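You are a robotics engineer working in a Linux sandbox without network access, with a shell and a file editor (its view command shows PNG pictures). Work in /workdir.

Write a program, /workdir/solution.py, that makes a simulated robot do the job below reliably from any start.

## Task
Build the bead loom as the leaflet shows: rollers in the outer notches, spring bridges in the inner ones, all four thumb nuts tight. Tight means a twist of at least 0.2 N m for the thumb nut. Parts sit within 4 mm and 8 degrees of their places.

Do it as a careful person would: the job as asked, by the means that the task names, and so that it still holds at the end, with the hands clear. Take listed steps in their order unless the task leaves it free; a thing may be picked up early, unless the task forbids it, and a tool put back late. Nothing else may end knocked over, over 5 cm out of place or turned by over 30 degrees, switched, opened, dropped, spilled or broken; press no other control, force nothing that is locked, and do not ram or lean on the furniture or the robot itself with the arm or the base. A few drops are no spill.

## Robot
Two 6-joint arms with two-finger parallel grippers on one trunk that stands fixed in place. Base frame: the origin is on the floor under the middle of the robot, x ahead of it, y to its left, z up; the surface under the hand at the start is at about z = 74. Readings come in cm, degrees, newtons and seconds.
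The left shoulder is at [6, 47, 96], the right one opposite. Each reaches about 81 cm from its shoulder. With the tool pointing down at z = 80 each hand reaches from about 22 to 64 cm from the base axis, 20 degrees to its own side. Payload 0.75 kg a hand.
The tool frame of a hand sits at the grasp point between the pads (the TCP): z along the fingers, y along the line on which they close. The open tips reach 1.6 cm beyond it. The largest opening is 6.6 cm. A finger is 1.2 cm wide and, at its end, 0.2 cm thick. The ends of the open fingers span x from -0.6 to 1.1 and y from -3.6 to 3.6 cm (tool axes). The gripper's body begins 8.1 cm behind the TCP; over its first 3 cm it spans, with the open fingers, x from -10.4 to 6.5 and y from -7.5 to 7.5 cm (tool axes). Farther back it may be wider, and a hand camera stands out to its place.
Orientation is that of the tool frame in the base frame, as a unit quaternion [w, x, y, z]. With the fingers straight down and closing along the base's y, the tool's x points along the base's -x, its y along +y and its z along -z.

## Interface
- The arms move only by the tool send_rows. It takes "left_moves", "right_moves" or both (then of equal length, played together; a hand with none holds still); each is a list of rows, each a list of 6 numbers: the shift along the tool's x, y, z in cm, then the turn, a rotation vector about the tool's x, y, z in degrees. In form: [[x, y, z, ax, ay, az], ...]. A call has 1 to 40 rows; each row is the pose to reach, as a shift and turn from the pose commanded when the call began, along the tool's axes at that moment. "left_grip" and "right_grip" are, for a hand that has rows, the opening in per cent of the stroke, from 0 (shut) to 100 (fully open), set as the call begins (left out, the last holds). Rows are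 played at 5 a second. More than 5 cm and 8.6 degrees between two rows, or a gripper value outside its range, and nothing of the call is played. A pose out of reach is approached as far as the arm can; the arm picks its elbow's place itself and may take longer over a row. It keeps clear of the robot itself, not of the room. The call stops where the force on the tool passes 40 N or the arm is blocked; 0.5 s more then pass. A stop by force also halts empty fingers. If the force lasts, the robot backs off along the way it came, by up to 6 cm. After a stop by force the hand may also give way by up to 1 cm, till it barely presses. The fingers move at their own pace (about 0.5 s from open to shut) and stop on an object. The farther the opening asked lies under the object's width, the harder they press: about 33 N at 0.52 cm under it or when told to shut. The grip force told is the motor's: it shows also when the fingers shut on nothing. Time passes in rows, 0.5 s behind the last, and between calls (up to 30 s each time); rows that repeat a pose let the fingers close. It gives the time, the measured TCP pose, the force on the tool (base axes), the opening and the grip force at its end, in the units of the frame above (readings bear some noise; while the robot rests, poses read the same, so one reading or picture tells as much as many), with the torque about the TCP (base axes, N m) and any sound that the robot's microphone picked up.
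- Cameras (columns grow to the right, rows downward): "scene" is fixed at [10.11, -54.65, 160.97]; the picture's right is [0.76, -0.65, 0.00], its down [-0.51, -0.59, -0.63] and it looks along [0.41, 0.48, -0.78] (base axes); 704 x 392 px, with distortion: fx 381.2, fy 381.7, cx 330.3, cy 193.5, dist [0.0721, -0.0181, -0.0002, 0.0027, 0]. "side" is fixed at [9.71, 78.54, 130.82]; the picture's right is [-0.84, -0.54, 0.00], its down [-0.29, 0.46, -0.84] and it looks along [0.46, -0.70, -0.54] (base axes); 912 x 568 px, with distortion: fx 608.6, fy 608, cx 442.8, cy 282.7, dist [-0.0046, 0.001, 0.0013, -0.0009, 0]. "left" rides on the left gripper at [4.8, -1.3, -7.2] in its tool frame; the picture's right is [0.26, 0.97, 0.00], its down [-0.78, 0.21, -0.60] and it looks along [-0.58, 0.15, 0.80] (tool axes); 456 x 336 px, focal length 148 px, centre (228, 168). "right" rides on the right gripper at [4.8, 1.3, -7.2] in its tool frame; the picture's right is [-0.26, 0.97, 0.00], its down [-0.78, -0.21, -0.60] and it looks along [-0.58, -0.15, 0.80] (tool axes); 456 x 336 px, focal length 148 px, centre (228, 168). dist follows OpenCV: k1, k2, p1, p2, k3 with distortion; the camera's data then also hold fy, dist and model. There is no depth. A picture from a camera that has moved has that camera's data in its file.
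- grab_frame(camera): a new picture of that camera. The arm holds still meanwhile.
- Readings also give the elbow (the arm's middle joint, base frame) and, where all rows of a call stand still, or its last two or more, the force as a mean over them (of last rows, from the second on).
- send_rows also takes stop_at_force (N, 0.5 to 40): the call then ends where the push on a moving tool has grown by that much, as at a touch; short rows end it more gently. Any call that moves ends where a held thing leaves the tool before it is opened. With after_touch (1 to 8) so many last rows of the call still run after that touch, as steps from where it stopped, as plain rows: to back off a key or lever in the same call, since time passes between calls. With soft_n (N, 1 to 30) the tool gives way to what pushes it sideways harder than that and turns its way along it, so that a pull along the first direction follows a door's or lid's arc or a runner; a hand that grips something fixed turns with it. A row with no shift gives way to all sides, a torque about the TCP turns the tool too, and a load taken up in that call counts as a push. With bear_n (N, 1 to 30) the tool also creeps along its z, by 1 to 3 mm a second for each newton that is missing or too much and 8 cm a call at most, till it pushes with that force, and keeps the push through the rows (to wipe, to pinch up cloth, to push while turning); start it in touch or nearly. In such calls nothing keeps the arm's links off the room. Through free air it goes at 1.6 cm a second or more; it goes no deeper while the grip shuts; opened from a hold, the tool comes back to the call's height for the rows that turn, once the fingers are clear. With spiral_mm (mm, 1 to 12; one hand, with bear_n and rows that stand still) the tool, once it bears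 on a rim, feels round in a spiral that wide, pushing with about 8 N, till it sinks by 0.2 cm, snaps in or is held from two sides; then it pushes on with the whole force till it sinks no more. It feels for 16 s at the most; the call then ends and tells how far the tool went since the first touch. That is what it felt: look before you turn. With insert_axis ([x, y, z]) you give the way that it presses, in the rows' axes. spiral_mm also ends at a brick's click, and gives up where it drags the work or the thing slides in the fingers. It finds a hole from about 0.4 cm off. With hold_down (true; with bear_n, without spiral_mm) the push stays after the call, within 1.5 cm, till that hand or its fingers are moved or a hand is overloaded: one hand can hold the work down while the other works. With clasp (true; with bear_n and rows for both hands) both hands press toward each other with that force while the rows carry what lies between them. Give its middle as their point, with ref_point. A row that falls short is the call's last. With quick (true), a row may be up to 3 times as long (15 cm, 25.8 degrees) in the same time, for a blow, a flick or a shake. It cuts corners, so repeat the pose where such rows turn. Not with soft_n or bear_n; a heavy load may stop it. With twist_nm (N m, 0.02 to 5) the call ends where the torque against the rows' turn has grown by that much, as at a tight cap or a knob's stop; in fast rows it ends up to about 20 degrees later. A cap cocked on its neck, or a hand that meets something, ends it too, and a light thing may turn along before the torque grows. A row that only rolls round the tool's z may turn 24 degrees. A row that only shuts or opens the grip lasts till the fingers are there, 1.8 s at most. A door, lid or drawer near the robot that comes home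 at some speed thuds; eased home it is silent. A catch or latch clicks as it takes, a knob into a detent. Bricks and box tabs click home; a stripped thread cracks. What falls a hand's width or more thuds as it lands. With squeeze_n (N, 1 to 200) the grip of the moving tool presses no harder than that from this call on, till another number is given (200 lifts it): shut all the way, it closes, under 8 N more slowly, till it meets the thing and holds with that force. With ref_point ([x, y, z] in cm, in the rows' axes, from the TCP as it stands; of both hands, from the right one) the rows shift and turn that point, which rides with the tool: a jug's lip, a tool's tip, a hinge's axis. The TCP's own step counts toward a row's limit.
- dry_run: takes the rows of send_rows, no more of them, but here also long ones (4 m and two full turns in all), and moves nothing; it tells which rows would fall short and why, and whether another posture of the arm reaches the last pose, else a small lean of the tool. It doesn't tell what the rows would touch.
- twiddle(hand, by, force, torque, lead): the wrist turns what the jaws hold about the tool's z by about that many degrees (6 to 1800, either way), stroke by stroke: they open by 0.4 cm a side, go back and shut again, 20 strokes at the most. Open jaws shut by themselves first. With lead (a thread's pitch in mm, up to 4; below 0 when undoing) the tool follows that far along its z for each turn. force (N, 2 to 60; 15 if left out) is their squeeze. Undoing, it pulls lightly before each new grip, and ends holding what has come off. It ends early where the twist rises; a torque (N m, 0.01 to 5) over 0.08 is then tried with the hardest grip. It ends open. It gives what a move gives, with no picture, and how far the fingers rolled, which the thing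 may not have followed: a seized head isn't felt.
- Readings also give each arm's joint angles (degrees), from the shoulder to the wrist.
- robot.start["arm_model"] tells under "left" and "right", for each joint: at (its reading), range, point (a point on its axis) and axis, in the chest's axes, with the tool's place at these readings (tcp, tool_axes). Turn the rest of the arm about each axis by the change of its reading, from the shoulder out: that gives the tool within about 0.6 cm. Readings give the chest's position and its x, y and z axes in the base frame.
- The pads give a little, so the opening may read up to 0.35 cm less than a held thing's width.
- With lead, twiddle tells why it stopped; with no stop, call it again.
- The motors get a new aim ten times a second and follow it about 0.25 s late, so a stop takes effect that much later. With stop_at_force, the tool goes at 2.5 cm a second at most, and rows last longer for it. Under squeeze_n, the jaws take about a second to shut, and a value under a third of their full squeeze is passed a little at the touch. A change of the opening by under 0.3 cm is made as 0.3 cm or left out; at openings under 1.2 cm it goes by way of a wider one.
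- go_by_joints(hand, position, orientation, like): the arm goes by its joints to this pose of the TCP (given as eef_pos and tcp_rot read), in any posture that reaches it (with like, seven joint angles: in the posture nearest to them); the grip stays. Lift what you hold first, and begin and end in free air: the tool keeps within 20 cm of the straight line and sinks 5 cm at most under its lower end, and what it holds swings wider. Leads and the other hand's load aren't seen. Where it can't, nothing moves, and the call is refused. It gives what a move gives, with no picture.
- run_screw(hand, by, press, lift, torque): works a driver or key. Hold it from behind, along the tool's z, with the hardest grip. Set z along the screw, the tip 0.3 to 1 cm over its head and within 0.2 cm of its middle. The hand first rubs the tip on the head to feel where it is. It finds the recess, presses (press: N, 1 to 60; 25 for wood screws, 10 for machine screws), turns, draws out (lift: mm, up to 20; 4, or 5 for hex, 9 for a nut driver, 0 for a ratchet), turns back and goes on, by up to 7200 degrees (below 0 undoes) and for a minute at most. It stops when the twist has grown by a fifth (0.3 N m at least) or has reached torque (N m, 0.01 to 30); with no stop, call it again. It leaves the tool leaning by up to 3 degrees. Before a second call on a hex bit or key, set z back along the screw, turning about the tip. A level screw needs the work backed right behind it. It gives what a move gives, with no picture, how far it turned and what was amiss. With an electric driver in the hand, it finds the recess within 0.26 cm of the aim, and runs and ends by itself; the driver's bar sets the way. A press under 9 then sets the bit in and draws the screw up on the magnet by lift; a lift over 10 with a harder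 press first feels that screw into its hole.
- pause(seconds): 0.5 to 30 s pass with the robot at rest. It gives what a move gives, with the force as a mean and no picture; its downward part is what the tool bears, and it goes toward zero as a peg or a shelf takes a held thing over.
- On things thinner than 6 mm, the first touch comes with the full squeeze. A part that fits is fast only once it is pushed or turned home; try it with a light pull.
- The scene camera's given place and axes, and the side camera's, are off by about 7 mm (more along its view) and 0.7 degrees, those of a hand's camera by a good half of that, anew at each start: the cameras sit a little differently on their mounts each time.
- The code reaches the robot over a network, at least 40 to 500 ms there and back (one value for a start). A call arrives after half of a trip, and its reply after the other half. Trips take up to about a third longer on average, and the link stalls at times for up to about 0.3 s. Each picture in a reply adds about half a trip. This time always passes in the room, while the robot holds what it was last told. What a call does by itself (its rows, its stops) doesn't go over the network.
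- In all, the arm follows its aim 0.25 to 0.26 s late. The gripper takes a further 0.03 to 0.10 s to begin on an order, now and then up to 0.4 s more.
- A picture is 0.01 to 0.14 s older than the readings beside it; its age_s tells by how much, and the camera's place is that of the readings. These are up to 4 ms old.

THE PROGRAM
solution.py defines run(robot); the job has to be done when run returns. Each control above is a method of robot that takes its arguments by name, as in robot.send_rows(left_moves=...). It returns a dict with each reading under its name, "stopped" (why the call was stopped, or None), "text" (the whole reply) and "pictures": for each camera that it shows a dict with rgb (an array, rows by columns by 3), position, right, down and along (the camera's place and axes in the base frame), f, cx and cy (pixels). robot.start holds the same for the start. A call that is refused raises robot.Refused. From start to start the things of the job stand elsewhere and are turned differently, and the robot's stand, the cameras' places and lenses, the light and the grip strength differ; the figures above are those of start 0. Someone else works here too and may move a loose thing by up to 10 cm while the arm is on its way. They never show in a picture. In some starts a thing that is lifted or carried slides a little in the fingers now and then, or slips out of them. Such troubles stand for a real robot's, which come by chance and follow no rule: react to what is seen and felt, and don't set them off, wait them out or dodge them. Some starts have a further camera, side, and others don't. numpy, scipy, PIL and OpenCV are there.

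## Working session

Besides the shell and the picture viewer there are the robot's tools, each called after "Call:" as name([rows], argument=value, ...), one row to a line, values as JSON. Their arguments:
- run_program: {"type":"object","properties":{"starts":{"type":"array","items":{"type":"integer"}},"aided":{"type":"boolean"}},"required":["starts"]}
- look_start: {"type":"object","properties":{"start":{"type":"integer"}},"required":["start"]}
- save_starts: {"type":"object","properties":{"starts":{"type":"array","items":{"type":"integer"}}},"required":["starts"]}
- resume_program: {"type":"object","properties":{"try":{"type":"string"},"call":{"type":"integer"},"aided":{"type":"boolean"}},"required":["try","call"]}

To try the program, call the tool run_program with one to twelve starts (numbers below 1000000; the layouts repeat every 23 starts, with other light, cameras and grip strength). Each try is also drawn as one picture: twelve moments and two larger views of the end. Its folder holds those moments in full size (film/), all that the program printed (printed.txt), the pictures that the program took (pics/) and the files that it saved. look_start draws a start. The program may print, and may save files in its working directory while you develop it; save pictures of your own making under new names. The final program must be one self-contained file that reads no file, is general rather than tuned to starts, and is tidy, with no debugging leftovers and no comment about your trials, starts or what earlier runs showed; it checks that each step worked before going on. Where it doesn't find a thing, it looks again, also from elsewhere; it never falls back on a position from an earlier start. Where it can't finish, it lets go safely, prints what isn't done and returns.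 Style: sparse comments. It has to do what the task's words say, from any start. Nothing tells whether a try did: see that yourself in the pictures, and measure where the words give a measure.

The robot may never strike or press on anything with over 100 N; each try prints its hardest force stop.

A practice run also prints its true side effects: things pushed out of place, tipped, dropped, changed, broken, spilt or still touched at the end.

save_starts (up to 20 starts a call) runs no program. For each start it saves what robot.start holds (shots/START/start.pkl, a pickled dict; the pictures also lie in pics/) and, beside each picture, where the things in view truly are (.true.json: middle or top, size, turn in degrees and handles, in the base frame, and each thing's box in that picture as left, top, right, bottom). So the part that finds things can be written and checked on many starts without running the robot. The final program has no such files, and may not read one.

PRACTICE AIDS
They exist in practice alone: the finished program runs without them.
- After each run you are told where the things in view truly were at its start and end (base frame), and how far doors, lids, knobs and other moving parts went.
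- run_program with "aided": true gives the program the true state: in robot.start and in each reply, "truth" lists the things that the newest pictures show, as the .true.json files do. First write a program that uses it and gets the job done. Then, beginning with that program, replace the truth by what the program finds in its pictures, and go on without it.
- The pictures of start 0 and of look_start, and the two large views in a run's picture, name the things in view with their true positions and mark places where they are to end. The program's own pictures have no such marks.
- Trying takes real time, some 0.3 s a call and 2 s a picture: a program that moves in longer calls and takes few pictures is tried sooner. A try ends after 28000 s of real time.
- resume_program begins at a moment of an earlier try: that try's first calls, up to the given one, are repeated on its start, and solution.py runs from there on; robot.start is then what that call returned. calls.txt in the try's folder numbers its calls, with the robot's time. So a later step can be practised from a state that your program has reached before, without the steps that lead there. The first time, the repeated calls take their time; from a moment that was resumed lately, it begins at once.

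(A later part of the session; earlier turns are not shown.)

```bash
cd /workdir && cp -r src src_ctx15 && grep -h -o -i "sound[^/]*\|heard[^/]*\|microphone[^/]*" runs/04[34]_*/dev.txt | sort | uniq -c; cat build.sh; cat src/a_math.py src/b_shapes.py src/d_net.py
```

```text
#!/bin/bash
# build.sh [extra files]: solution.py = src + weights + extras
cd /workdir
{ cat src/[a-y]_*.py; printf '\n\n# the segmenter'"'"'s weights\nWEIGHTS = """\n'; fold -w 120 ${NET:-nets/net.txt}; printf '\n"""\n'; for f in "$@"; do cat $f; done; } > solution.py
python3 -c "compile(open('solution.py').read(),'s','exec')" && wc -c solution.py
import base64
import collections
import functools
import itertools
import zlib

import cv2
import numpy as np
from scipy import ndimage
from scipy.spatial.distance import cdist
from scipy.spatial.transform import Rotation

X, Y, Z = np.eye(3)


class Trouble(Exception):
    """A step did not work."""


def unit(v):
    return v / (np.linalg.norm(v, axis=-1, keepdims=True) + 1e-12)


def rot(v):
    """Rotation matrix of a rotation vector in degrees."""
    return cv2.Rodrigues(np.radians(np.asarray(v, float)))[0]


def rotvec(R):
    return np.degrees(Rotation.from_matrix(R[:3, :3]).as_rotvec())


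def pose(p=(0, 0, 0), R=None):
    T = np.eye(4)
    T[:3, 3] = p
    if R is not None:
        T[:3, :3] = R
    return T


def inv(T):
    return pose(-T[:3, :3].T @ T[:3, 3], T[:3, :3].T)


def apply(T, P):
    return np.asarray(P, float) @ T[:3, :3].T + T[:3, 3]


def shifted(T, d):
    return pose(T[:3, 3] + d, T[:3, :3])


def frame(y, z):
    """Axes with exactly this z and with y as near to the given one as can be."""
    z = unit(np.asarray(z, float))
    x = unit(np.cross(y, z))
    return np.column_stack([x, np.cross(z, x), z])


def angle(a, b):
    return np.degrees(np.arctan2(np.linalg.norm(np.cross(a, b)), np.dot(a, b)))


def gap(A, B):
    return np.linalg.norm(A[:3, 3] - B[:3, 3]), np.linalg.norm(rotvec(A[:3, :3].T @ B[:3, :3]))


def heading(deg):
    return np.array([np.cos(np.radians(deg)), np.sin(np.radians(deg)), 0.0])


def bearing(v):
    return np.degrees(np.arctan2(v[1], v[0]))


def downward(yaw):
    """Tool axes with the fingers down and the camera looking along this heading."""
    return frame(heading(yaw + 90), -Z)


def grid(*spans):
    return np.stack(np.meshgrid(*spans, indexing='ij'), -1)


# ---------------------------------------------------------------- shapes (cm)

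class Shape:
    """A union of boxes (low, high) and rods (axis, centre, radius, half length), with the edges that show."""

    def __init__(self, boxes=(), rods=(), holes=(), step=0.25):
        self.boxes = np.array(boxes, float).reshape(-1, 2, 3)
        self.rods = [(a, np.array(c, float), r, h) for a, c, r, h in rods]
        self.step = step
        edges = [self.creases()] if len(boxes) else []
        for a, c, r, h in self.rods:
            edges += [self.ring(a, c + s * h * np.eye(3)[a], r) for s in (-1, 1)]
        edges += [self.ring(2, np.array(c, float), r) for c, r in holes]
        self.edges = np.vstack(edges)
        self.low, self.high = self.edges[:, :3].min(0), self.edges[:, :3].max(0)
        self.middle = (self.low + self.high) / 2
        self.radius = np.linalg.norm(self.high - self.low) / 2
        self.pieces = [grid(*box.T).reshape(-1, 3) for box in self.boxes]
        self.pieces += [np.vstack([self.ring(a, c + s * h * np.eye(3)[a], r)[:, :3] for s in (-1, 1)])
                        for a, c, r, h in self.rods]
        self.corners = np.vstack(self.pieces)
        P = np.random.default_rng(0).uniform(self.low, self.high, (600, 3))
        self.filling = P[self.distance(P) < 0][:120]

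    def along(self, a, b):
        n = max(1, round(np.linalg.norm(b - a) / self.step))
        return np.hstack([a + np.outer((np.arange(n) + 0.5) / n, b - a), np.tile((b - a) / n, (n, 1))])

    def ring(self, axis, centre, radius):
        n = max(10, round(2 * np.pi * radius / self.step))
        t = np.arange(n)[:, None] * 2 * np.pi / n
        u, v = np.eye(3)[axis - 2], np.eye(3)[axis - 1]
        return np.hstack([centre + radius * (np.cos(t) * u + np.sin(t) * v),
                          2 * np.pi * radius / n * (np.cos(t) * v - np.sin(t) * u)])

    def creases(self):
        cuts = [np.unique(self.boxes[:, :, i].round(4)) for i in range(3)]
        out = []
        for a in range(3):
            u, v, w = np.eye(3)[[a - 2, a - 1, a]]
            probes = 0.01 * np.array([u + v, u - v, -u - v, v - u])
            for s, t, i in itertools.product(cuts[a - 2], cuts[a - 1], range(len(cuts[a]) - 1)):
                p, q = (s * u + t * v + c * w for c in cuts[a][i:i + 2])
                P = ((p + q) / 2 + probes)[:, None]
                if ((P > self.boxes[:, 0]) & (P < self.boxes[:, 1])).all(2).any(1).sum() % 2:
                    out.append(self.along(p, q))
        return np.vstack(out)

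    def outline(self, eye):
        """Points and tangents of all edges, with the rods' contours as seen from the eye."""
        out = [self.edges]
        for a, c, r, h in self.rods:
            w = np.eye(3)[a]
            v = (eye - c) * (1 - w)
            k = r / (np.linalg.norm(v) + 1e-9)
            for s in (-1, 1) if k < 1 else ():
                p = c + r * (k * unit(v) + s * np.sqrt(1 - k * k) * np.cross(w, unit(v)))
                out.append(self.along(p - h * w, p + h * w))
        return np.vstack(out)

    def hit(self, eye, D, shrink=0.0):
        """Where the rays eye + t D first enter the shape; inf where they miss it."""
        D = np.where(np.abs(D) < 1e-9, 1e-9, D)
        best = np.full(len(D), np.inf)
        for low, high in self.boxes:
            a, b = (low + shrink - eye) / D, (high - shrink - eye) / D
            t0, t1 = np.minimum(a, b).max(1), np.maximum(a, b).min(1)
            best = np.where((t0 < t1) & (t0 > 0), np.minimum(best, t0), best)
        for k, c, r, h in self.rods:
            e, flat = eye - c, 1 - np.eye(3)[k]
            A, B = (D * D) @ flat, D @ (e * flat)
            root = np.sqrt(np.maximum(B * B - A * (e * e @ flat - (r - shrink) ** 2), 0))
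            a, b = (shrink - h - e[k]) / D[:, k], (h - shrink - e[k]) / D[:, k]
            t0 = np.maximum((-B - root) / A, np.minimum(a, b))
            t1 = np.minimum((root - B) / A, np.maximum(a, b))
            best = np.where((t0 < t1) & (t0 > 0), np.minimum(best, t0), best)
        return best

    def distance(self, P):
        """Signed distance of points from the surface."""
        q = [np.maximum(low - P, P - high) for low, high in self.boxes]
        for k, c, r, h in self.rods:
            e = P - c
            q.append(np.stack([np.hypot(e[:, k - 1], e[:, k - 2]) - r, np.abs(e[:, k]) - h,
                               np.full(len(P), -9.0)], 1))
        q = np.array(q)
        return (np.linalg.norm(np.maximum(q, 0), axis=2) + np.minimum(q.max(2), 0)).min(0)


def block(x, y, z):
    """A box from three spans; a single number is a half width."""
    return np.array([(-s, s) if np.isscalar(s) else sorted(s) for s in (x, y, z)]).T


TABLE, MAT = 74.0, 0.8
STUD_X, STUD_Y, STUD_TOP, PLATE, POCKET = 10.0, 4.8, 8.9, 1.95, 1.5
NOTCH_X, NOTCH_Z, SEAT_Z = 1.9, 4.12, 4.97
SIGNS = (-1, 1)
COUNTS = {'cheek': 4, 'roller': 2, 'bridge': 2, 'bar': 4, 'nut': 4}

SHAPES = {
    'base': Shape(
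        [block(14.5, 6.7, (0, POCKET)), block(14.5, STUD_Y - 1.0, (0, PLATE)), block(STUD_X - 3.6, 6.7, (0, PLATE))]
        + [block(14.5, (s * (STUD_Y + 1.0), s * 6.7), (0, PLATE)) for s in SIGNS]
        + [block((s * (STUD_X + 3.6), s * 14.5), 6.7, (0, PLATE)) for s in SIGNS],
        [(2, (s * STUD_X, t * STUD_Y, (STUD_TOP + POCKET) / 2), 0.25, (STUD_TOP - POCKET) / 2)
         for s in SIGNS for t in SIGNS], step=0.45),
    'mat': Shape([block(11.8, 10.3, (0, 0.5)), block(11.4, 10.1, (0, MAT))], step=0.7),
    'leaflet': Shape([block((0, 0.2), 21.0, (0, 29.8))], step=1.0),
    'chocks': Shape([block(2.0, (s * 1.15, s * 1.45), (0, 0.7)) for s in SIGNS]),
    'cheek': Shape(
        [block(3.5, 0.9, (0, NOTCH_Z)), block(NOTCH_X - 0.48, 0.9, (0, SEAT_Z))]
        + [block((s * (NOTCH_X + 0.48), s * 3.5), 0.9, (0, SEAT_Z)) for s in SIGNS]
        + [block((s * 3.07, s * 3.5), 0.9, (0, 5.5)) for s in SIGNS],
        holes=[((0, 0, SEAT_Z), 0.34), ((0, 0, 0), 0.34)]),
    'roller': Shape(rods=[(0, (0, 0, 0), 1.1, 3.7), (0, (0, 0, 0), 0.39, 6.0)]),
    'bridge': Shape([block(3.7, 0.58, (0, 2.32)), block(5.8, 0.4, (0, 0.8))], [(0, (0, 0, 2.58), 0.32, 3.04)]),
    'bar': Shape([block(2.9, 0.9, (0, 1.1))], holes=[((0, 0, 1.1), 0.34), ((0, 0, 0), 0.34)]),
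    'nut': Shape(rods=[(2, (0, 0, 0.93), 1.25, 0.47), (2, (0, 0, 0.23), 0.7, 0.23)],
                 holes=[((0, 0, 1.4), 0.3), ((0, 0, 0), 0.3)], step=0.2),
}
# the robot's own deck and the feet of its arms, with the room that it keeps around them
DECK = Shape([block((0, 18.5), 70, (60, 83.5))] + [block((0, 20), (s * 38, s * 58), (60, 86.5)) for s in SIGNS], step=9)


# ---------------------------------------------------------------- telling what each pixel shows

CLASSES = ['other', 'table', 'mat', 'leaflet', 'base', 'cheek', 'roller', 'bridge', 'bar', 'nut', 'finger']
CLASS = {name: i for i, name in enumerate(CLASSES)}
# kernel size, channels in, channels out
LAYERS = [(3, 12, 24), (3, 24, 24), (1, 96, 32), (3, 32, 32), (1, 128, 56), (3, 56, 56), (1, 224, 64),
          (3, 64, 64), (3, 64, 64), (3, 64, 64), (1, 64, 56), (3, 56, 56), (1, 56, 32), (3, 32, 32),
          (1, 32, 24), (3, 24, 24), (1, 24, 4 * len(CLASSES))]


class Segmenter:
    """A small U-net that gives each class's probability at each pixel of a hand camera's picture."""

    def __init__(self, packed):
        data, self.layers = zlib.decompress(base64.b85decode(''.join(packed.split()))), []
        for k, m, n in LAYERS:
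            scale, bias = np.frombuffer(data, np.float16, 2 * n).astype(np.float32).reshape(2, n)
            self.layers.append((np.frombuffer(data, np.int8, k * k * m * n, 4 * n).reshape(k, k, m, n) * scale, bias))
            data = data[4 * n + k * k * m * n:]

    def __call__(self, rgb):
        layers = iter(self.layers)

        def convolve(x, stride=1):
            kernel, bias = next(layers)
            k, (h, w, _) = len(kernel), x.shape
            x = np.pad(x, [(k // 2 * stride,) * 2] * 2 + [(0, 0)])
            return sum(x[i * stride:, j * stride:][:h, :w] @ kernel[i, j] for i in range(k) for j in range(k)) + bias

        def layer(x, stride=1):
            return np.maximum(convolve(x, stride), 0)

        def fold(x):
            h, w, c = x.shape
            return x.reshape(h // 2, 2, w // 2, 2, c).swapaxes(1, 2).reshape(h // 2, w // 2, 4 * c)

        rows, columns, _ = rgb.shape
        x = np.log(np.pad(rgb, [(0, -rows % 16), (0, -columns % 16), (0, 0)], 'edge') + np.float32(12))
        grey = x.mean(2, keepdims=True)
        x, skips = 1.5 * (grey - 4.6) + 4 * (x - grey), []
        for _ in range(3):
            x = layer(fold(x))
            x = x + layer(x)
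            skips.append(x)
        x = layer(fold(x))
        for stride in (1, 2, 4):
            x = x + layer(x, stride)
        for skip in skips[::-1]:
            x = skip + cv2.resize(convolve(x), skip.shape[1::-1], interpolation=cv2.INTER_LINEAR)
            x = x + layer(x)
        h, w, _ = x.shape
        x = convolve(x).reshape(h, w, 2, 2, -1).transpose(4, 0, 2, 1, 3).reshape(-1, 2 * h, 2 * w)[:, :rows, :columns]
        x = np.exp(x - x.max(0))
        return x / x.sum(0)
```

```bash
cd /workdir && cat src/e_fit.py
```

```text
# ---------------------------------------------------------------- fitting shapes to pictures

ORIGIN = np.array([45.0, 0.0, TABLE])
VIEW_PLAY = np.array([0.2, 0.2, 0.2, 0.5, 0.5, 0.4])


def screw(T, x, about=ORIGIN):
    R = rot(x[3:])
    return pose(about + R @ (T[:3, 3] - about) + x[:3], frame(*(R @ T[:3, 1:3]).T))


def lever(point):
    """Turns a small motion about ORIGIN into the same motion about this point."""
    A = np.eye(6)
    A[:3, 3:] = np.radians(np.cross(np.eye(3), point - ORIGIN)).T
    return A


def offset(A, B, point=(0, 0, 0)):
    """Shift (of a point that rides along) and turn that lead from pose A to pose B."""
    return np.r_[apply(B, point) - apply(A, point), rotvec(B[:3, :3] @ A[:3, :3].T)]


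def sample(image, u):
    u = u.astype(np.float32)
    values = cv2.remap(image, u[..., 0], u[..., 1], cv2.INTER_LINEAR, borderMode=cv2.BORDER_REPLICATE)
    return values.astype(np.float32)


def best_peak(g, steps, liking):
    """Per row, the place and height of the best liked peak of g."""
    top = (g[:, 1:-1] >= g[:, :-2]) & (g[:, 1:-1] > g[:, 2:])
    j = (top * liking[:, 1:-1]).argmax(1) + 1
    i = np.arange(len(j))
    a, b, c = g[i, j - 1], g[i, j], g[i, j + 1]
    fine = np.clip(0.5 * (a - c) / np.minimum(a - 2 * b + c, -1e-6), -0.5, 0.5)
    return steps[j] + fine * (steps[1] - steps[0]), b * top[i, j - 1]


class Body:
    """A thing with its pose T: in the room, or relative to the body or the arm that it is on."""

    def __init__(self, kind, T, on=None):
        self.kind, self.shape, self.T, self.on = kind, SHAPES[kind], T, on

    def carrier(self, view=None):
        if self.on is None:
            return np.eye(4)
        if isinstance(self.on, Body):
            return self.on.T
        return view.tool if view is not None and view.arm is self.on else self.on.tool()

    def pose(self, view=None):
        return self.carrier(view) @ self.T

    def centre(self):
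        return apply(self.pose(), self.shape.middle)


class View:
    """A hand camera's picture, with what each pixel shows and the tool's pose as far as it is known."""

    def __init__(self, picture, arm, reading, opening, prob):
        self.arm, self.reading, self.opening = arm, reading, opening
        self.f, self.centre = picture['f'], np.array([picture['cx'], picture['cy']])
        self.rgb, self.levels = picture['rgb'], np.round(255 * prob).astype(np.uint8)
        self.size, self.parts = np.array(self.rgb.shape[1::-1]), (250 * self.share(*COUNTS)).astype(np.uint8)
        self.clear = cv2.erode(1 - self.share('finger'), np.ones((4, 4)))
        self.tool = arm.true(reading)

    def share(self, *kinds):
        return self.levels[[CLASS[kind] for kind in kinds]].sum(0, dtype=np.float32) / 255

    def camera(self):
        return self.tool @ self.arm.mount

    def project(self, P, camera=None):
        Q = apply(inv(self.camera() if camera is None else camera), P)
        return self.f * Q[..., :2] / np.maximum(Q[..., 2:], 0.5) + self.centre, Q[..., 2]

    def inside(self, u, depth, margin=2):
        return (depth > 1.5) & (u >= margin).all(-1) & (u < self.size - 1 - margin).all(-1)

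    def rays(self, u):
        return np.concatenate([(u - self.centre) / self.f, np.ones_like(u[..., :1])], -1) @ self.camera()[:3, :3].T

    def mask(self, body):
        out, T, C = np.zeros(self.size[::-1], np.uint8), body.pose(self), self.camera()
        for piece in body.shape.pieces:
            u, depth = self.project(apply(T, piece), C)
            if depth.min() > 1:
                cv2.fillConvexPoly(out, cv2.convexHull(np.round(u * 16).astype(np.int32)), 1, shift=4)
        return out

    def votes(self, kind, explained=()):
        """Per pixel, how much speaks for a part of this kind and how much against; what may hide it is neither."""
        own = self.share(kind)
        for body in explained:
            own = own * (1 - cv2.dilate(self.mask(body), np.ones((5, 5))))
        return own, self.share('table', 'mat', 'leaflet', 'base') + 0.5 * self.share('other')

    def shows(self, P, others):
        """Which of these points lie in the picture with none of the bodies before them."""
        C = self.camera()
        keep, D = self.inside(*self.project(P, C)), P - C[:3, 3]
        towards = unit(D)
        for other in others if keep.any() else ():
            S = other.pose(self)
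            near = np.linalg.norm(np.cross(towards, apply(S, other.shape.middle) - C[:3, 3]), axis=1)
            m = keep & (near < other.shape.radius)
            if m.any():
                keep[m] = other.shape.hit(apply(inv(S), C[:3, 3]), D[m] @ S[:3, :3], 0.05) > 0.99
        return keep

    def fill(self, body, others):
        """How much of the body the picture shows as a thing of its kind, and how much of it is in sight."""
        P = apply(body.pose(self), body.shape.filling)
        u = self.project(P)[0][None]
        free = self.shows(P, [b for b in others if b is not body]) * sample(self.clear, u)
        return (free * sample(self.levels[CLASS[body.kind]], u) / 255).mean(), free.mean()

    def edges(self, body, others):
        """The body's visible edge points: place, pixel, normal, length in pixels, and whether on its outline."""
        C, T = self.camera(), body.pose(self)
        eye = apply(inv(T), C[:3, 3])
        E = body.shape.outline(eye)
        P = apply(T, E[:, :3])
        u, depth = self.project(P, C)
        keep = self.inside(u, depth)
        keep[keep] = body.shape.hit(eye, E[keep, :3] - eye, 0.03) > 1
        keep[keep] = self.shows(P[keep], [b for b in others if b is not body])
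        E, P, u = E[keep], P[keep], u[keep]
        t = (self.project(P + 0.1 * E[:, 3:] @ T[:3, :3].T, C)[0] - u) * 10
        n = unit(t[:, ::-1] * [1, -1])
        hits = np.isfinite(body.shape.hit(eye, self.rays(np.vstack([u + 0.6 * n, u - 0.6 * n])) @ T[:3, :3]))
        ahead, behind = hits.reshape(2, -1)
        n[ahead & ~behind] *= -1
        return P, u, n, np.linalg.norm(t, axis=1), ahead != behind

    def match(self, body, others, reach):
        """How far the picture's edges lie from the body's: rows of d(pixel)/d(motion), gaps, weights, lengths."""
        P, u, n, length, rim = self.edges(body, others)
        coarse = reach > 4
        if coarse:
            P, u, n, length, rim = P[rim], u[rim], n[rim], length[rim], rim[rim]
        if not len(P):
            return np.zeros((0, 6)), np.zeros(0), np.zeros(0), np.zeros(0)
        steps = np.arange(-reach - 1, reach + 1.01, 1.0 if coarse else 0.5)
        line = u[:, None] + steps[:, None] * n[:, None]
        clear = sample(self.clear, line)
        own = sample(self.levels[CLASS[body.kind]], line) / 255
        g = own[:, :-2] - own[:, 2:]
        if body.kind not in COUNTS:
            hidden = sample(self.parts, line) / 255
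            g = g - np.maximum(hidden[:, 2:] - hidden[:, :-2], 0)
        g = np.maximum(g, 0) * rim[:, None] * (1.0 if coarse else 0.4)
        if not coarse:
            beside = n[:, None, ::-1] * [1, -1]
            colour = sum(sample(self.rgb, line + k * beside) for k in (-1, 0, 1)) / 3
            change = colour[:, 2:] - colour[:, :-2]
            change = change + 1.5 * (change - change.mean(2, keepdims=True))
            g = g + np.linalg.norm(change, axis=2) / (colour.mean((1, 2))[:, None] + 25)
        g = g * clear[:, 1:-1]
        d, height = best_peak(g, steps[1:-1], np.sqrt(np.minimum(g, 0.6)) * np.exp(-(steps[1:-1] / reach) ** 2 * 1.4))
        length = np.minimum(length, 4) / 3 * clear[:, len(steps) // 2]
        C = self.camera()
        Q = apply(inv(C), P)
        J = (n @ C[:3, :2].T - (n * Q[:, :2]).sum(1, keepdims=True) / Q[:, 2:] * C[:3, 2]) * self.f / Q[:, 2:]
        return np.hstack([J, np.radians(np.cross(P - ORIGIN, J))]), d, length * np.clip((height - 0.04) / 0.14, 0, 1), length

    def support(self, body, others):
        """How much of the body's visible edge length the picture bears out, and that length."""
        _, d, weight, length = self.match(body, others, 2)
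        return weight @ np.exp(-d * d / 1.0), length.sum()


def adjust(views, bodies, priors, reaches, scene=None, play=1.0, calibrate=False):
    """Moves the views and the bodies in priors {body: (pose, spreads, axes)} till the bodies' edges fit the pictures.

    With play 0 the views stay; with calibrate the arms' slack is fitted too. Gives each free body's covariance.
    """
    scene = bodies if scene is None else scene
    arms = list(dict.fromkeys(v.arm for v in views)) if calibrate else []
    slots, size = {}, 0
    for thing, n in [(b, 6) for b in priors] + [(v, 6) for v in views if play] + [(a, len(Chain.SLACK)) for a in arms]:
        slots[thing], size = np.arange(size, size + n), size + n
    for reach in reaches:
        H0, g0 = np.zeros((size, size)), np.zeros(size)

        def lean_on(index, A, error, spread):
            H0[np.ix_(index, index)] += A.T @ (A / spread[:, None] ** 2)
            g0[index] += A.T @ (error / spread ** 2)

        for body, (T, spread, axes) in priors.items():
            K = np.kron(np.eye(2), axes.T)
            now = body.pose(views[0])
            lean_on(slots[body], K @ lever(apply(now, body.shape.middle)),
                    K @ offset(now, body.carrier(views[0]) @ T, body.shape.middle), np.array(spread, float))
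        for v in views if play else ():
            expected = v.arm.true(v.reading)
            index, A = slots[v], lever(apply(v.tool, -8 * Z))
            if calibrate:
                moved = [offset(expected, v.arm.true(v.reading, v.arm.slack + 0.01 * e), -8 * Z) * -100
                         for e in np.eye(len(Chain.SLACK))]
                index, A = np.r_[index, slots[v.arm]], np.hstack([A, np.transpose(moved)])
            lean_on(index, A, offset(v.tool, expected, -8 * Z), VIEW_PLAY * play)
        for a in arms:
            lean_on(slots[a], np.eye(len(a.slack)), -a.slack, Chain.SLACK)

        terms = []
        for v, body in itertools.product(views, bodies):
            movers = [(body, 1), (body.on, 1), (v, -1)] if not isinstance(body.on, Chain) else [(body, 1)]
            movers = [(m, s) for m, s in movers if m in slots and not isinstance(m, Chain)]
            if movers:
                J, d, weight, _ = v.match(body, scene, reach)
                if weight.any():
                    terms.append((np.concatenate([slots[m] for m, _ in movers]),
                                  np.hstack([s * J for _, s in movers]), d, weight))
        x = np.zeros(size)
        for scale in (0.6, 0.35, 0.25):
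            H, g = H0.copy(), g0.copy()
            for index, A, d, weight in terms:
                w = weight / (1 + ((d - A @ x[index]) / (scale * reach + 0.1)) ** 2) / (0.8 + 0.3 * reach) ** 2
                H[np.ix_(index, index)] += A.T @ (A * w[:, None])
                g[index] += A.T @ (w * d)
            x = np.linalg.solve(H, g)
        moved = {b: inv(b.carrier(views[0])) @ screw(b.pose(views[0]), x[slots[b]]) for b in priors}
        for body, T in moved.items():
            body.T = T
        for v in views if play else ():
            v.tool = screw(v.tool, x[slots[v]])
        for a in arms:
            a.slack = a.slack + x[slots[a]]
    cover = np.linalg.inv(H)
    levers = {b: lever(apply(b.pose(views[0]), b.shape.middle)) for b in priors}
    return {b: A @ cover[np.ix_(slots[b], slots[b])] @ A.T for b, A in levers.items()}


def refit_held(part, view, trust):
    """Finds a part in the fingers anew; a new pose has to fit better than the old one by the share trust."""
    gain = 2 * view.share(part.kind) + view.share('finger') - 1
    size, visible = view.support(part, [])[1], view.fill(part, [])[1]

    def slid(x, z, pitch):
        return Body(part.kind, pose(TIP, rot(Y * pitch)) @ pose([x, 0, z] - TIP) @ part.T, part.on)

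    def fitted(slide, spread, reaches):
        body = slid(*slide)
        adjust([view], [body], {body: (body.T, spread, view.tool[:3, :3])}, reaches, play=0)
        return body

    @functools.cache
    def cover(slide):
        return gain[view.mask(slid(*slide)) > 0].sum()

    def recognised(body):
        there, shown = view.fill(body, [])
        from_pads = body.shape.distance(apply(inv(body.T), TIP - np.outer(np.arange(0, 3, 0.5), Z))).min()
        return from_pads < 0.6 and there > 0.35 * max(shown, 0.8 * visible)

    def worth(body):
        found, length = view.support(body, [])
        change = offset(part.T, body.T, apply(inv(part.T), TIP)) / [0.5, 0.5, 0.8, 6, 5, 6]
        doubt = trust * (body is not part) + 0.12 * min(change @ change, 1)
        return found - 0.4 * length + 0.01 * gain[view.mask(body) > 0].sum() - doubt * size

    best = (0, 0, 0)
    for step in (0.75, 0.25):
        for _ in range(4):
            best = max(map(tuple, best + step * grid([0, -1, 1], [0, -1, 1], [0, -16, 16]).reshape(-1, 3)), key=cover)
    near = [fitted((0, z, 0), [0.15, 0.06, 0.2, 1.5, 1.5, 1], [3, 3, 2]) for z in (-0.3, 0, 0.3)]
    far = [fitted(slide, [0.4, 0.06, 0.4, 2, 8, 2], [6, 4, 3, 2, 2]) for slide in {(0, 0, 0), best}]
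    part.T = max([part] + near + list(filter(recognised, far)), key=worth).T


def find_mount(views, given):
    """Where the camera truly sits on the hand, from the outlines of the fingers."""
    sides = [(0, 1), (1, 2), (2, 3), (3, 0), (0, 4), (1, 5), (2, 6), (3, 7)]

    def outline(v):
        ends = []
        for s in SIGNS:
            V = finger(v.opening, s, (0, 4.2))
            ring = cv2.convexHull(v.project(V, given)[0].astype(np.float32), returnPoints=False).ravel()
            ends += [V[[a, b]] for a, b in zip(ring, np.roll(ring, -1)) if (a, b) in sides or (b, a) in sides]
        P, D = [], []
        for a, b in ends:
            pixels = np.linalg.norm(np.diff(v.project(np.array([a, b]), given)[0], axis=0))
            share = np.arange(2, pixels - 1.9, 2.0) / pixels
            P.append(a + np.outer(share, b - a))
            D.append(np.tile(b - a, (len(share), 1)))
        P, D = np.vstack(P), np.vstack(D)
        t = v.project(P + 0.01 * D, given)[0] - v.project(P, given)[0]
        return P, unit(t[:, ::-1] * [1, -1])

    def camera(x):
        return screw(given, x, given[:3, 3])

    marks = [(v, *outline(v)) for v in views]
    darks = [cv2.GaussianBlur(v.share('finger'), (0, 0), 1.5) for v in views[:3]]

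    def contrast(shift):
        total = 0
        for (v, P, n), dark in zip(marks, darks):
            u = v.project(P, shifted(given, shift))[0]
            total += (sample(dark, (u - 3 * n)[None]) - sample(dark, (u + 3 * n)[None])).sum()
        return total

    across = np.arange(-1.0, 1.1, 0.25)
    x = np.r_[max((given[:3, :3] @ d for d in itertools.product(across, across, 2 * across)), key=contrast), 0, 0, 0]
    spread = np.array([0.5, 0.5, 0.6, 0.25, 0.25, 0.25])
    for reach in (6, 4, 3, 2, 2):
        H, g = np.diag(spread ** -2), -x / spread ** 2
        for v, P, n in marks:
            u = v.project(P, camera(x))[0]
            steps = np.arange(-reach - 1, reach + 1.01, 0.5)
            grey = sample(v.rgb, u[:, None] + steps[:, None] * n[:, None]).mean(2)
            rise = grey[:, 2:] - grey[:, :-2]
            d, height = best_peak(rise, steps[1:-1], rise / (grey[:, :-2] + 30))
            A = np.transpose([((v.project(P, camera(x + 0.01 * e))[0] - u) * n).sum(1) * 100 for e in np.eye(6)])
            w = (height > 12) / (1 + (d / (0.3 * reach)) ** 2) / 4
            H, g = H + A.T @ (A * w[:, None]), g + A.T @ (w * d)
        x = x + np.linalg.solve(H, g)
    return camera(x)


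def given_mount(picture, reading):
    return inv(reading) @ pose(picture['position'], frame(picture['down'], picture['along']))


def reading_of(state, name):
    w, x, y, z = state[name + '_tcp_rot']
    return pose(state[name + '_eef_pos'], Rotation.from_quat([x, y, z, w]).as_matrix())
```

```bash
cd /workdir && cat src/f_scene.py
```

```text
# ---------------------------------------------------------------- what stands on the table

# the ways that a part can rest, as turns from its upright pose
UPRIGHT, ON_SIDE, ON_END, UPSIDE_DOWN = np.eye(3), rot(X * 90), rot(Y * 90), rot(X * 180)
RESTS = {'cheek': [UPRIGHT, ON_SIDE, ON_END, UPSIDE_DOWN], 'roller': [UPRIGHT], 'bridge': [UPRIGHT, ON_SIDE],
         'bar': [UPRIGHT, ON_SIDE], 'nut': [UPRIGHT, ON_END, UPSIDE_DOWN]}
# the rests in which a part may be set down on its way to a seat, the most useful first
STAGES = {'cheek': [UPRIGHT, ON_END, ON_SIDE], 'roller': [UPRIGHT], 'bridge': [UPRIGHT], 'bar': [UPRIGHT],
          'nut': [UPRIGHT, ON_END]}
CELL, LOW_THINGS = 0.5, 8
AREA = np.arange(14, 92, CELL), np.arange(-76, 76, CELL)


def pooled(views, fields, P):
    """Mean over the views of each one's (for, against) at the points P, with the near views counting most."""
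    total, flat = 0, P.reshape(len(P), -1, 3)
    for v, field in zip(views, fields):
        u, depth = v.project(flat)
        weight = v.inside(u, depth) * (15 / np.maximum(np.linalg.norm(flat - v.camera()[:3, 3], axis=-1), 15)) ** 2
        total = total + weight * np.array([sample(f, u) for f in field])
    return (total[0] / (total.sum(0) + 0.02)).reshape(P.shape[:-1]), total.sum(0).reshape(P.shape[:-1])


def nearest_views(views, point, count):
    """The views that show this point best."""
    def worth(v):
        u, depth = v.project(point + grid(*[[-1.5, 1.5]] * 3).reshape(1, -1, 3))
        return (v.inside(u, depth) * sample(v.clear, u)).mean() / np.linalg.norm(point - v.camera()[:3, 3])
    worths = np.array([worth(v) for v in views])
    return [views[i] for i in np.argsort(-worths)[:count] if worths[i] > 0.3 * worths.max()]


def borne_out(fill, edges):
    return edges > 0.68 or fill > -0.1 and edges > 0.27 and fill + edges > 0.65


class Scene:
    """The base, the mats, the parts, and a map of everything else."""

    def __init__(self, views, before=None):
        self.views, self.parts = list(views), []
        self.base, = self.find_plates('base', 1, PLATE)
        if before:
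            same_way = self.base.T[:3, 0] @ before.base.T[:3, 0] > 0
            before.base.T = self.base.T @ pose(R=rot(Z * (0 if same_way else 180)))
            self.base, self.parts = before.base, [b for b in before.parts if b.on]
        self.mats = self.find_plates('mat', 2, MAT)
        self.calibrate([24, 20, 16, 12, 9, 7, 5, 4, 3])
        self.find_parts(self.views)
        self.find_again(before.loose() if before else [])
        self.calibrate([3, 2, 2])
        self.map_clutter()

    def bodies(self):
        return [self.base] + self.mats + self.parts

    def chocks(self):
        """The rails for a roller on the outer side of each mat."""
        middle = sum(m.T[1, 3] for m in self.mats) / 2
        return [Body('chocks', m.T @ pose([-3.9, 7.5 * np.sign(m.T[1, 3] - middle), MAT])) for m in self.mats]

    def astride(self, part):
        """The rails between which this part may be jammed, if any."""
        for rails in self.chocks() if part.kind == 'nut' else ():
            if (np.abs(apply(inv(rails.T), part.centre())) < [3.2, 1.3, 1.5]).all():
                return rails

    def loose(self):
        return [b for b in self.parts if b.on is None]

    def seated(self):
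        return [b for b in self.parts if b.on is self.base]

    def lacks(self, kind):
        return sum(b.kind == kind for b in self.parts) < COUNTS[kind]

    def find_plates(self, kind, count, height):
        G = grid(*AREA, [TABLE + height])[:, :, 0]
        share, _ = pooled(self.views, [(v.share(kind), v.share('table')) for v in self.views], G)
        gain, found = (share - 0.4).astype(np.float32), []
        window = grid(*[np.arange(-17, 17.1, CELL)] * 2, [0.5]).reshape(-1, 3)
        yaws = np.arange(-90, 90, 5)
        stamps = [(SHAPES[kind].distance(window @ rot(Z * yaw)) < 0).reshape(69, 69).astype(np.float32) for yaw in yaws]
        for _ in range(count):
            scores = np.array([cv2.filter2D(gain, -1, stamp) for stamp in stamps])
            k, i, j = np.unravel_index(scores.argmax(), scores.shape)
            found.append(Body(kind, pose([*G[i, j, :2], TABLE], rot(Z * yaws[k]))))
            gain[np.linalg.norm(G - G[i, j], axis=-1) < 18] = -1
        return found

    def floor(self, P):
        """Height of the table, mat or base under these points."""
        z = np.full(len(P), TABLE)
        for body, top in [(m, MAT) for m in self.mats] + [(self.base, PLATE)]:
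            z[(np.abs(apply(inv(body.T), P)[:, :2]) < body.shape.high[:2]).all(1)] = TABLE + top
        return z

    def resting(self, kind, R, point):
        """The pose in which a part with these axes lies over this point."""
        shape = SHAPES[kind]
        P = np.vstack([(shape.edges[i::3, :3] - shape.middle) * [1 - i / 2, 1, 1] for i in range(3)])
        P = P @ R.T + [*point[:2], 0]
        return pose([*point[:2], (self.floor(P) - P[:, 2]).max()] - R @ shape.middle, R)

    def prior(self, body, across=1.0, turn=15.0):
        """What is known of a pose without a picture: it lies level, unless it is perched or leans on an edge."""
        if body.kind not in COUNTS:
            level = pose([*body.T[:2, 3], TABLE], frame(body.T[:3, 1], Z))
            return level, [across, across, 0.02, 0.05, 0.05, turn], np.eye(3)
        R = body.T[:3, :3]
        up = R[2] * [0, 1, 1] if body.kind == 'roller' else max(np.r_[np.eye(3), -np.eye(3)], key=R[2].dot)
        if body.kind == 'nut' and not up[2]:
            up = R[2] * [1, 1, 0]
        lean = np.cross(R @ unit(up), Z)
        level = self.resting(body.kind, rot(unit(lean) * angle(R @ up, Z)) @ R, body.centre())
        if body.T[2, 3] > level[2, 3] + 1.8:
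            return body.T, [0.3, 0.3, 0.2, 4, 4, 6], np.eye(3)
        rim = apply(level, (body.shape.corners - body.shape.middle) * 1.25 + body.shape.middle)
        if np.ptp(self.floor(rim)) > 0:
            return body.T, [across, across, 0.3, 10, 10, turn], np.eye(3)
        return level, [across, across, 0.08, 2, 2, turn], np.eye(3)

    def calibrate(self, reaches):
        for reach in reaches:
            priors = {b: self.prior(b, 3.0) for b in [self.base] + self.mats + self.loose()}
            adjust(self.views, list(priors) + self.seated(), priors, [reach], calibrate=True)

    def judge(self, body, views, votes):
        """The area (cm2) by which the views bear a part out, that as a share of its own, and its edges' share."""
        gain = area = weights = 0
        for v, (pro, contra) in zip(views, votes):
            m = v.mask(body) > 0
            depth = max(v.project(apply(body.pose(v), body.shape.middle))[1], 4)
            weight = np.linalg.norm(body.centre() - v.camera()[:3, 3]) ** -2
            gain += (pro[m].sum() - contra[m].sum()) * (depth / v.f) ** 2 * weight
            area += (pro[m].sum() + contra[m].sum()) * (depth / v.f) ** 2 * weight
            weights += weight
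        found, length = np.sum([v.support(body, self.bodies()) for v in views], 0)
        return gain / weights, gain / (area + 0.1 * weights), found / (length + 1)

    def locate(self, kind, point, views, guess=None):
        """The pose in which a part near this point fits the views best, with its judgement."""
        shape, step = SHAPES[kind], 0.3
        views = nearest_views(views, point, 5)
        votes = [v.votes(kind, self.parts) for v in views]
        if not views:
            return None, (0, 0, 0)
        slide = int((0.5 * shape.radius + 0.6) / step)
        span = np.arange(-slide - shape.radius // step - 2, slide + shape.radius // step + 3) * step
        G = grid(point[0] + span, point[1] + span, TABLE + np.arange(0, 10, step))
        share, seen = pooled(views, votes, G)
        gain = (share - 0.5) * np.minimum(seen * 20, 1)
        slides = grid(*[np.arange(-slide, slide + 1)] * 2, [0]).reshape(-1, 3)
        tries = []
        for rest in RESTS[kind] + [rot(X * 35)] * (kind == 'nut'):
            turns = []
            for yaw in range(0, 360, 15) if kind != 'nut' else range(0, 360 if abs(rest[2, 2]) < 0.9 else 1, 30):
                R = rot(Z * yaw) @ rest
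                cells = np.round((apply(self.resting(kind, R, point), shape.filling) - G[0, 0, 0]) / step).astype(int)
                scores = gain[tuple((cells + slides[:, None]).T)].mean(0)
                turns.append((scores.max(), self.resting(kind, R, point + step * slides[scores.argmax()])))
            turns.sort(key=lambda t: -t[0])
            other = [t for t in turns if 70 < gap(t[1], turns[0][1])[1] and t[0] > turns[0][0] - 0.1]
            tries += turns[:1] + other[:1] * (rest is not UPRIGHT)
        results = []
        tries += [] if guess is None else [(max(t[0] for t in tries), guess)]
        for score, T in tries:
            if score > max(t[0] for t in tries) - 0.3:
                body = Body(kind, T)
                for reach in (7, 5, 3, 2):
                    adjust(views, [body], {body: self.prior(body)}, [reach], self.bodies(), play=0)
                results.append((body, self.judge(body, views, votes)))
        most = max(r[1][0] for r in results)
        return max(results, key=lambda r: max(r[1][0], 0) / max(most, 0.5) + 0.5 * r[1][1] + r[1][2]
                   + 0.1 * (r[0].T[2, 2] > 0.6))

    def find_parts(self, views):
        """Adds the missing parts that these views show."""
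        fields = [(v.share('table', 'mat', 'base'), v.share('other', 'leaflet')) for v in views]
        top = ndimage.uniform_filter(pooled(views, fields, grid(*AREA, [TABLE])[:, :, 0])[0], 25) > 0.3
        for kind in COUNTS:
            G = grid(*AREA, [TABLE + MAT / 2 + SHAPES[kind].middle[2] + (kind == 'roller')])[:, :, 0]
            untried, failures = top.copy(), 0
            while self.lacks(kind) and failures < 3:
                share, _ = pooled(views, [v.votes(kind, self.parts) for v in views], G)
                share = ndimage.gaussian_filter(share, 1.0 if kind == 'nut' else 1.8) * untried
                peak = G[np.unravel_index(share.argmax(), share.shape)]
                if share.max() < 0.15:
                    break
                body, (_, fill, edges) = self.locate(kind, peak, views)
                untried[np.linalg.norm(G - peak, axis=-1) < 1.5] = 0
                if borne_out(fill, edges):
                    self.parts.append(body)
                else:
                    failures += 1

    def find_again(self, parts):
        """Looks for the parts that are still missing where they were seen last."""
        for part in parts:
            if self.lacks(part.kind) and all(np.linalg.norm(part.centre() - b.centre()) > 1.5 for b in self.parts):
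                body, (_, fill, edges) = self.locate(part.kind, part.centre(), self.views, part.T)
                if borne_out(fill + 0.2, edges + 0.05):
                    self.parts.append(body)

    def find_leaflet(self):
        """Fits the leaflet, beginning with the line along which it meets the table."""
        G = grid(*AREA, [TABLE + 0.5])[:, :, 0]
        paper = pooled(self.views, [(v.share('leaflet'), v.share('table', 'mat')) for v in self.views], G)[0] > 0.7
        foot = G[paper & (np.cumsum(paper, 0) == 1)]
        if len(foot) < 20:
            raise Trouble('the leaflet is not in sight')
        a, b = (np.median(half, 0) for half in np.array_split(foot[foot[:, 1].argsort()], 2))
        leaflet = Body('leaflet', pose((a + b) / 2, frame(b - a, Z) @ rot(Y * 28)))
        for reach in (30, 24, 18, 12, 8, 6, 5):
            adjust(self.views, [leaflet], {leaflet: (leaflet.T, [3, 3, 0.3, 0.5, 5, 5], np.eye(3))}, [reach], play=0)
        return leaflet

    def map_clutter(self):
        """Distances from the low things around, by carving away all that the views see through."""
        G = grid(AREA[0][::2], AREA[1][::2], TABLE + np.arange(0.5, LOW_THINGS))
        solids = [v.share('other', 'leaflet') for v in self.views]
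        share, seen = pooled(self.views, [(s * v.clear, (1 - s) * v.clear) for s, v in zip(solids, self.views)], G)
        bare = (share[:, :, 0] < 0.5) & (seen[:, :, 0] > 0.02)
        middle = np.abs(G[0, :, 0, 1] - self.base.T[1, 3]) < 35
        self.front = G[np.argmax(bare[:, middle].mean(1) > 0.7), 0, 0, 0]
        solid = np.cumprod(share * (seen + 0.02) >= 0.8 * seen, axis=2) > 0
        solid[G[:, 0, 0, 0] < self.front + 4] = False
        solid = np.pad(ndimage.binary_opening(solid, np.ones((2, 2, 1))), [(0, 0), (0, 0), (0, 8)])
        self.field = ndimage.distance_transform_edt(~solid) - ndimage.distance_transform_edt(solid) + solid - 0.5
        self.corner, self.leaflet = G[0, 0, 0].copy(), self.find_leaflet()

    def clutter(self, P):
        low = ndimage.map_coordinates(self.field, (P - self.corner).T, order=1, mode='nearest')
        leaflet = self.leaflet.shape.distance(apply(inv(self.leaflet.T), P)) - 0.7
        return np.minimum(np.minimum(low, leaflet), DECK.distance(P))

    def room(self, P, skip=None):
        """How far each of these points is from everything but the part that is skipped."""
        d = np.minimum(P[:, 2] - TABLE, self.clutter(P))
        for body in self.bodies() + self.chocks():
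            if skip not in (body, body.on or body) and not isinstance(body.on, Chain):
                Q = apply(inv(body.pose()), P)
                near = np.maximum(body.shape.low - Q, Q - body.shape.high).max(1) < np.minimum(d, 5)
                if near.any():
                    d[near] = np.minimum(d[near], body.shape.distance(Q[near]))
        return d

    def in_sight(self, body, view):
        """The share of a part's picture that is its own kind, or None where the view doesn't tell."""
        u, depth = view.project(apply(body.pose(view), body.shape.filling))
        pro, contra = (sample(f, u[None])[0] * view.inside(u, depth) for f in view.votes(body.kind))
        return pro.sum() / (pro + contra).sum() if (pro + contra).mean() > 0.5 and depth.max() < 35 else None

    def update(self, view):
        """Fits a new view, and with it the things that it shows. Tells whether the base is where it is believed."""
        seen = {b: self.in_sight(b, view) for b in self.loose()}
        tool, poses = view.tool, {b: b.T for b in self.bodies()}
        for search in (False, True):
            if search:
                adjust([view], [self.base], {self.base: self.prior(self.base, 3)}, [24, 18, 13, 10], self.bodies(), play=0)
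            priors = {b: self.prior(b, 0.2, 3) for b in self.loose() if seen[b] is not None}
            priors[self.base] = self.prior(self.base, 0.5, 3)
            priors.update({m: self.prior(m, 0.1, 0.3) for m in self.mats})
            adjust([view], list(priors) + self.seated(), priors, [8, 5, 3, 2, 2], self.bodies())
            found, length = view.support(self.base, self.bodies())
            if found > 0.4 * length - 15:
                self.parts = [b for b in self.parts if seen.get(b) is None or seen[b] > 0.2
                              or np.dot(view.support(b, self.bodies()), (1, -0.5)) > -5]
                return True
            view.tool = tool
            for body, T in poses.items():
                body.T = T
        return False

    def free_spots(self, radius, skip):
        """Level spots on the table, the mats or the base's middle with this much room around them."""
        G = grid(np.arange(self.front + 6, 62, 1.5), np.arange(-46, 46, 1.5), [0.0]).reshape(-1, 3)
        G[:, 2] = self.floor(G)
        ring = np.array([heading(a) * r for a in range(0, 360, 30) for r in (0.5, 1)])
        P = (G[:, None] + radius * ring).reshape(-1, 3)
        level = (self.floor(P) == P[:, 2]).reshape(len(G), -1).all(1)
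        for chocks in self.chocks():
            level &= np.linalg.norm(G - chocks.centre(), axis=1) > radius + 4
        G = G[level]
        P = (G[:, None] + (radius + 1.2) * ring + 1.2 * Z).reshape(-1, 3)
        return G[(self.room(P, skip).reshape(len(G), -1) > 1.0).all(1) & (self.room(G + 1.2 * Z, skip) > 1.0)]
```

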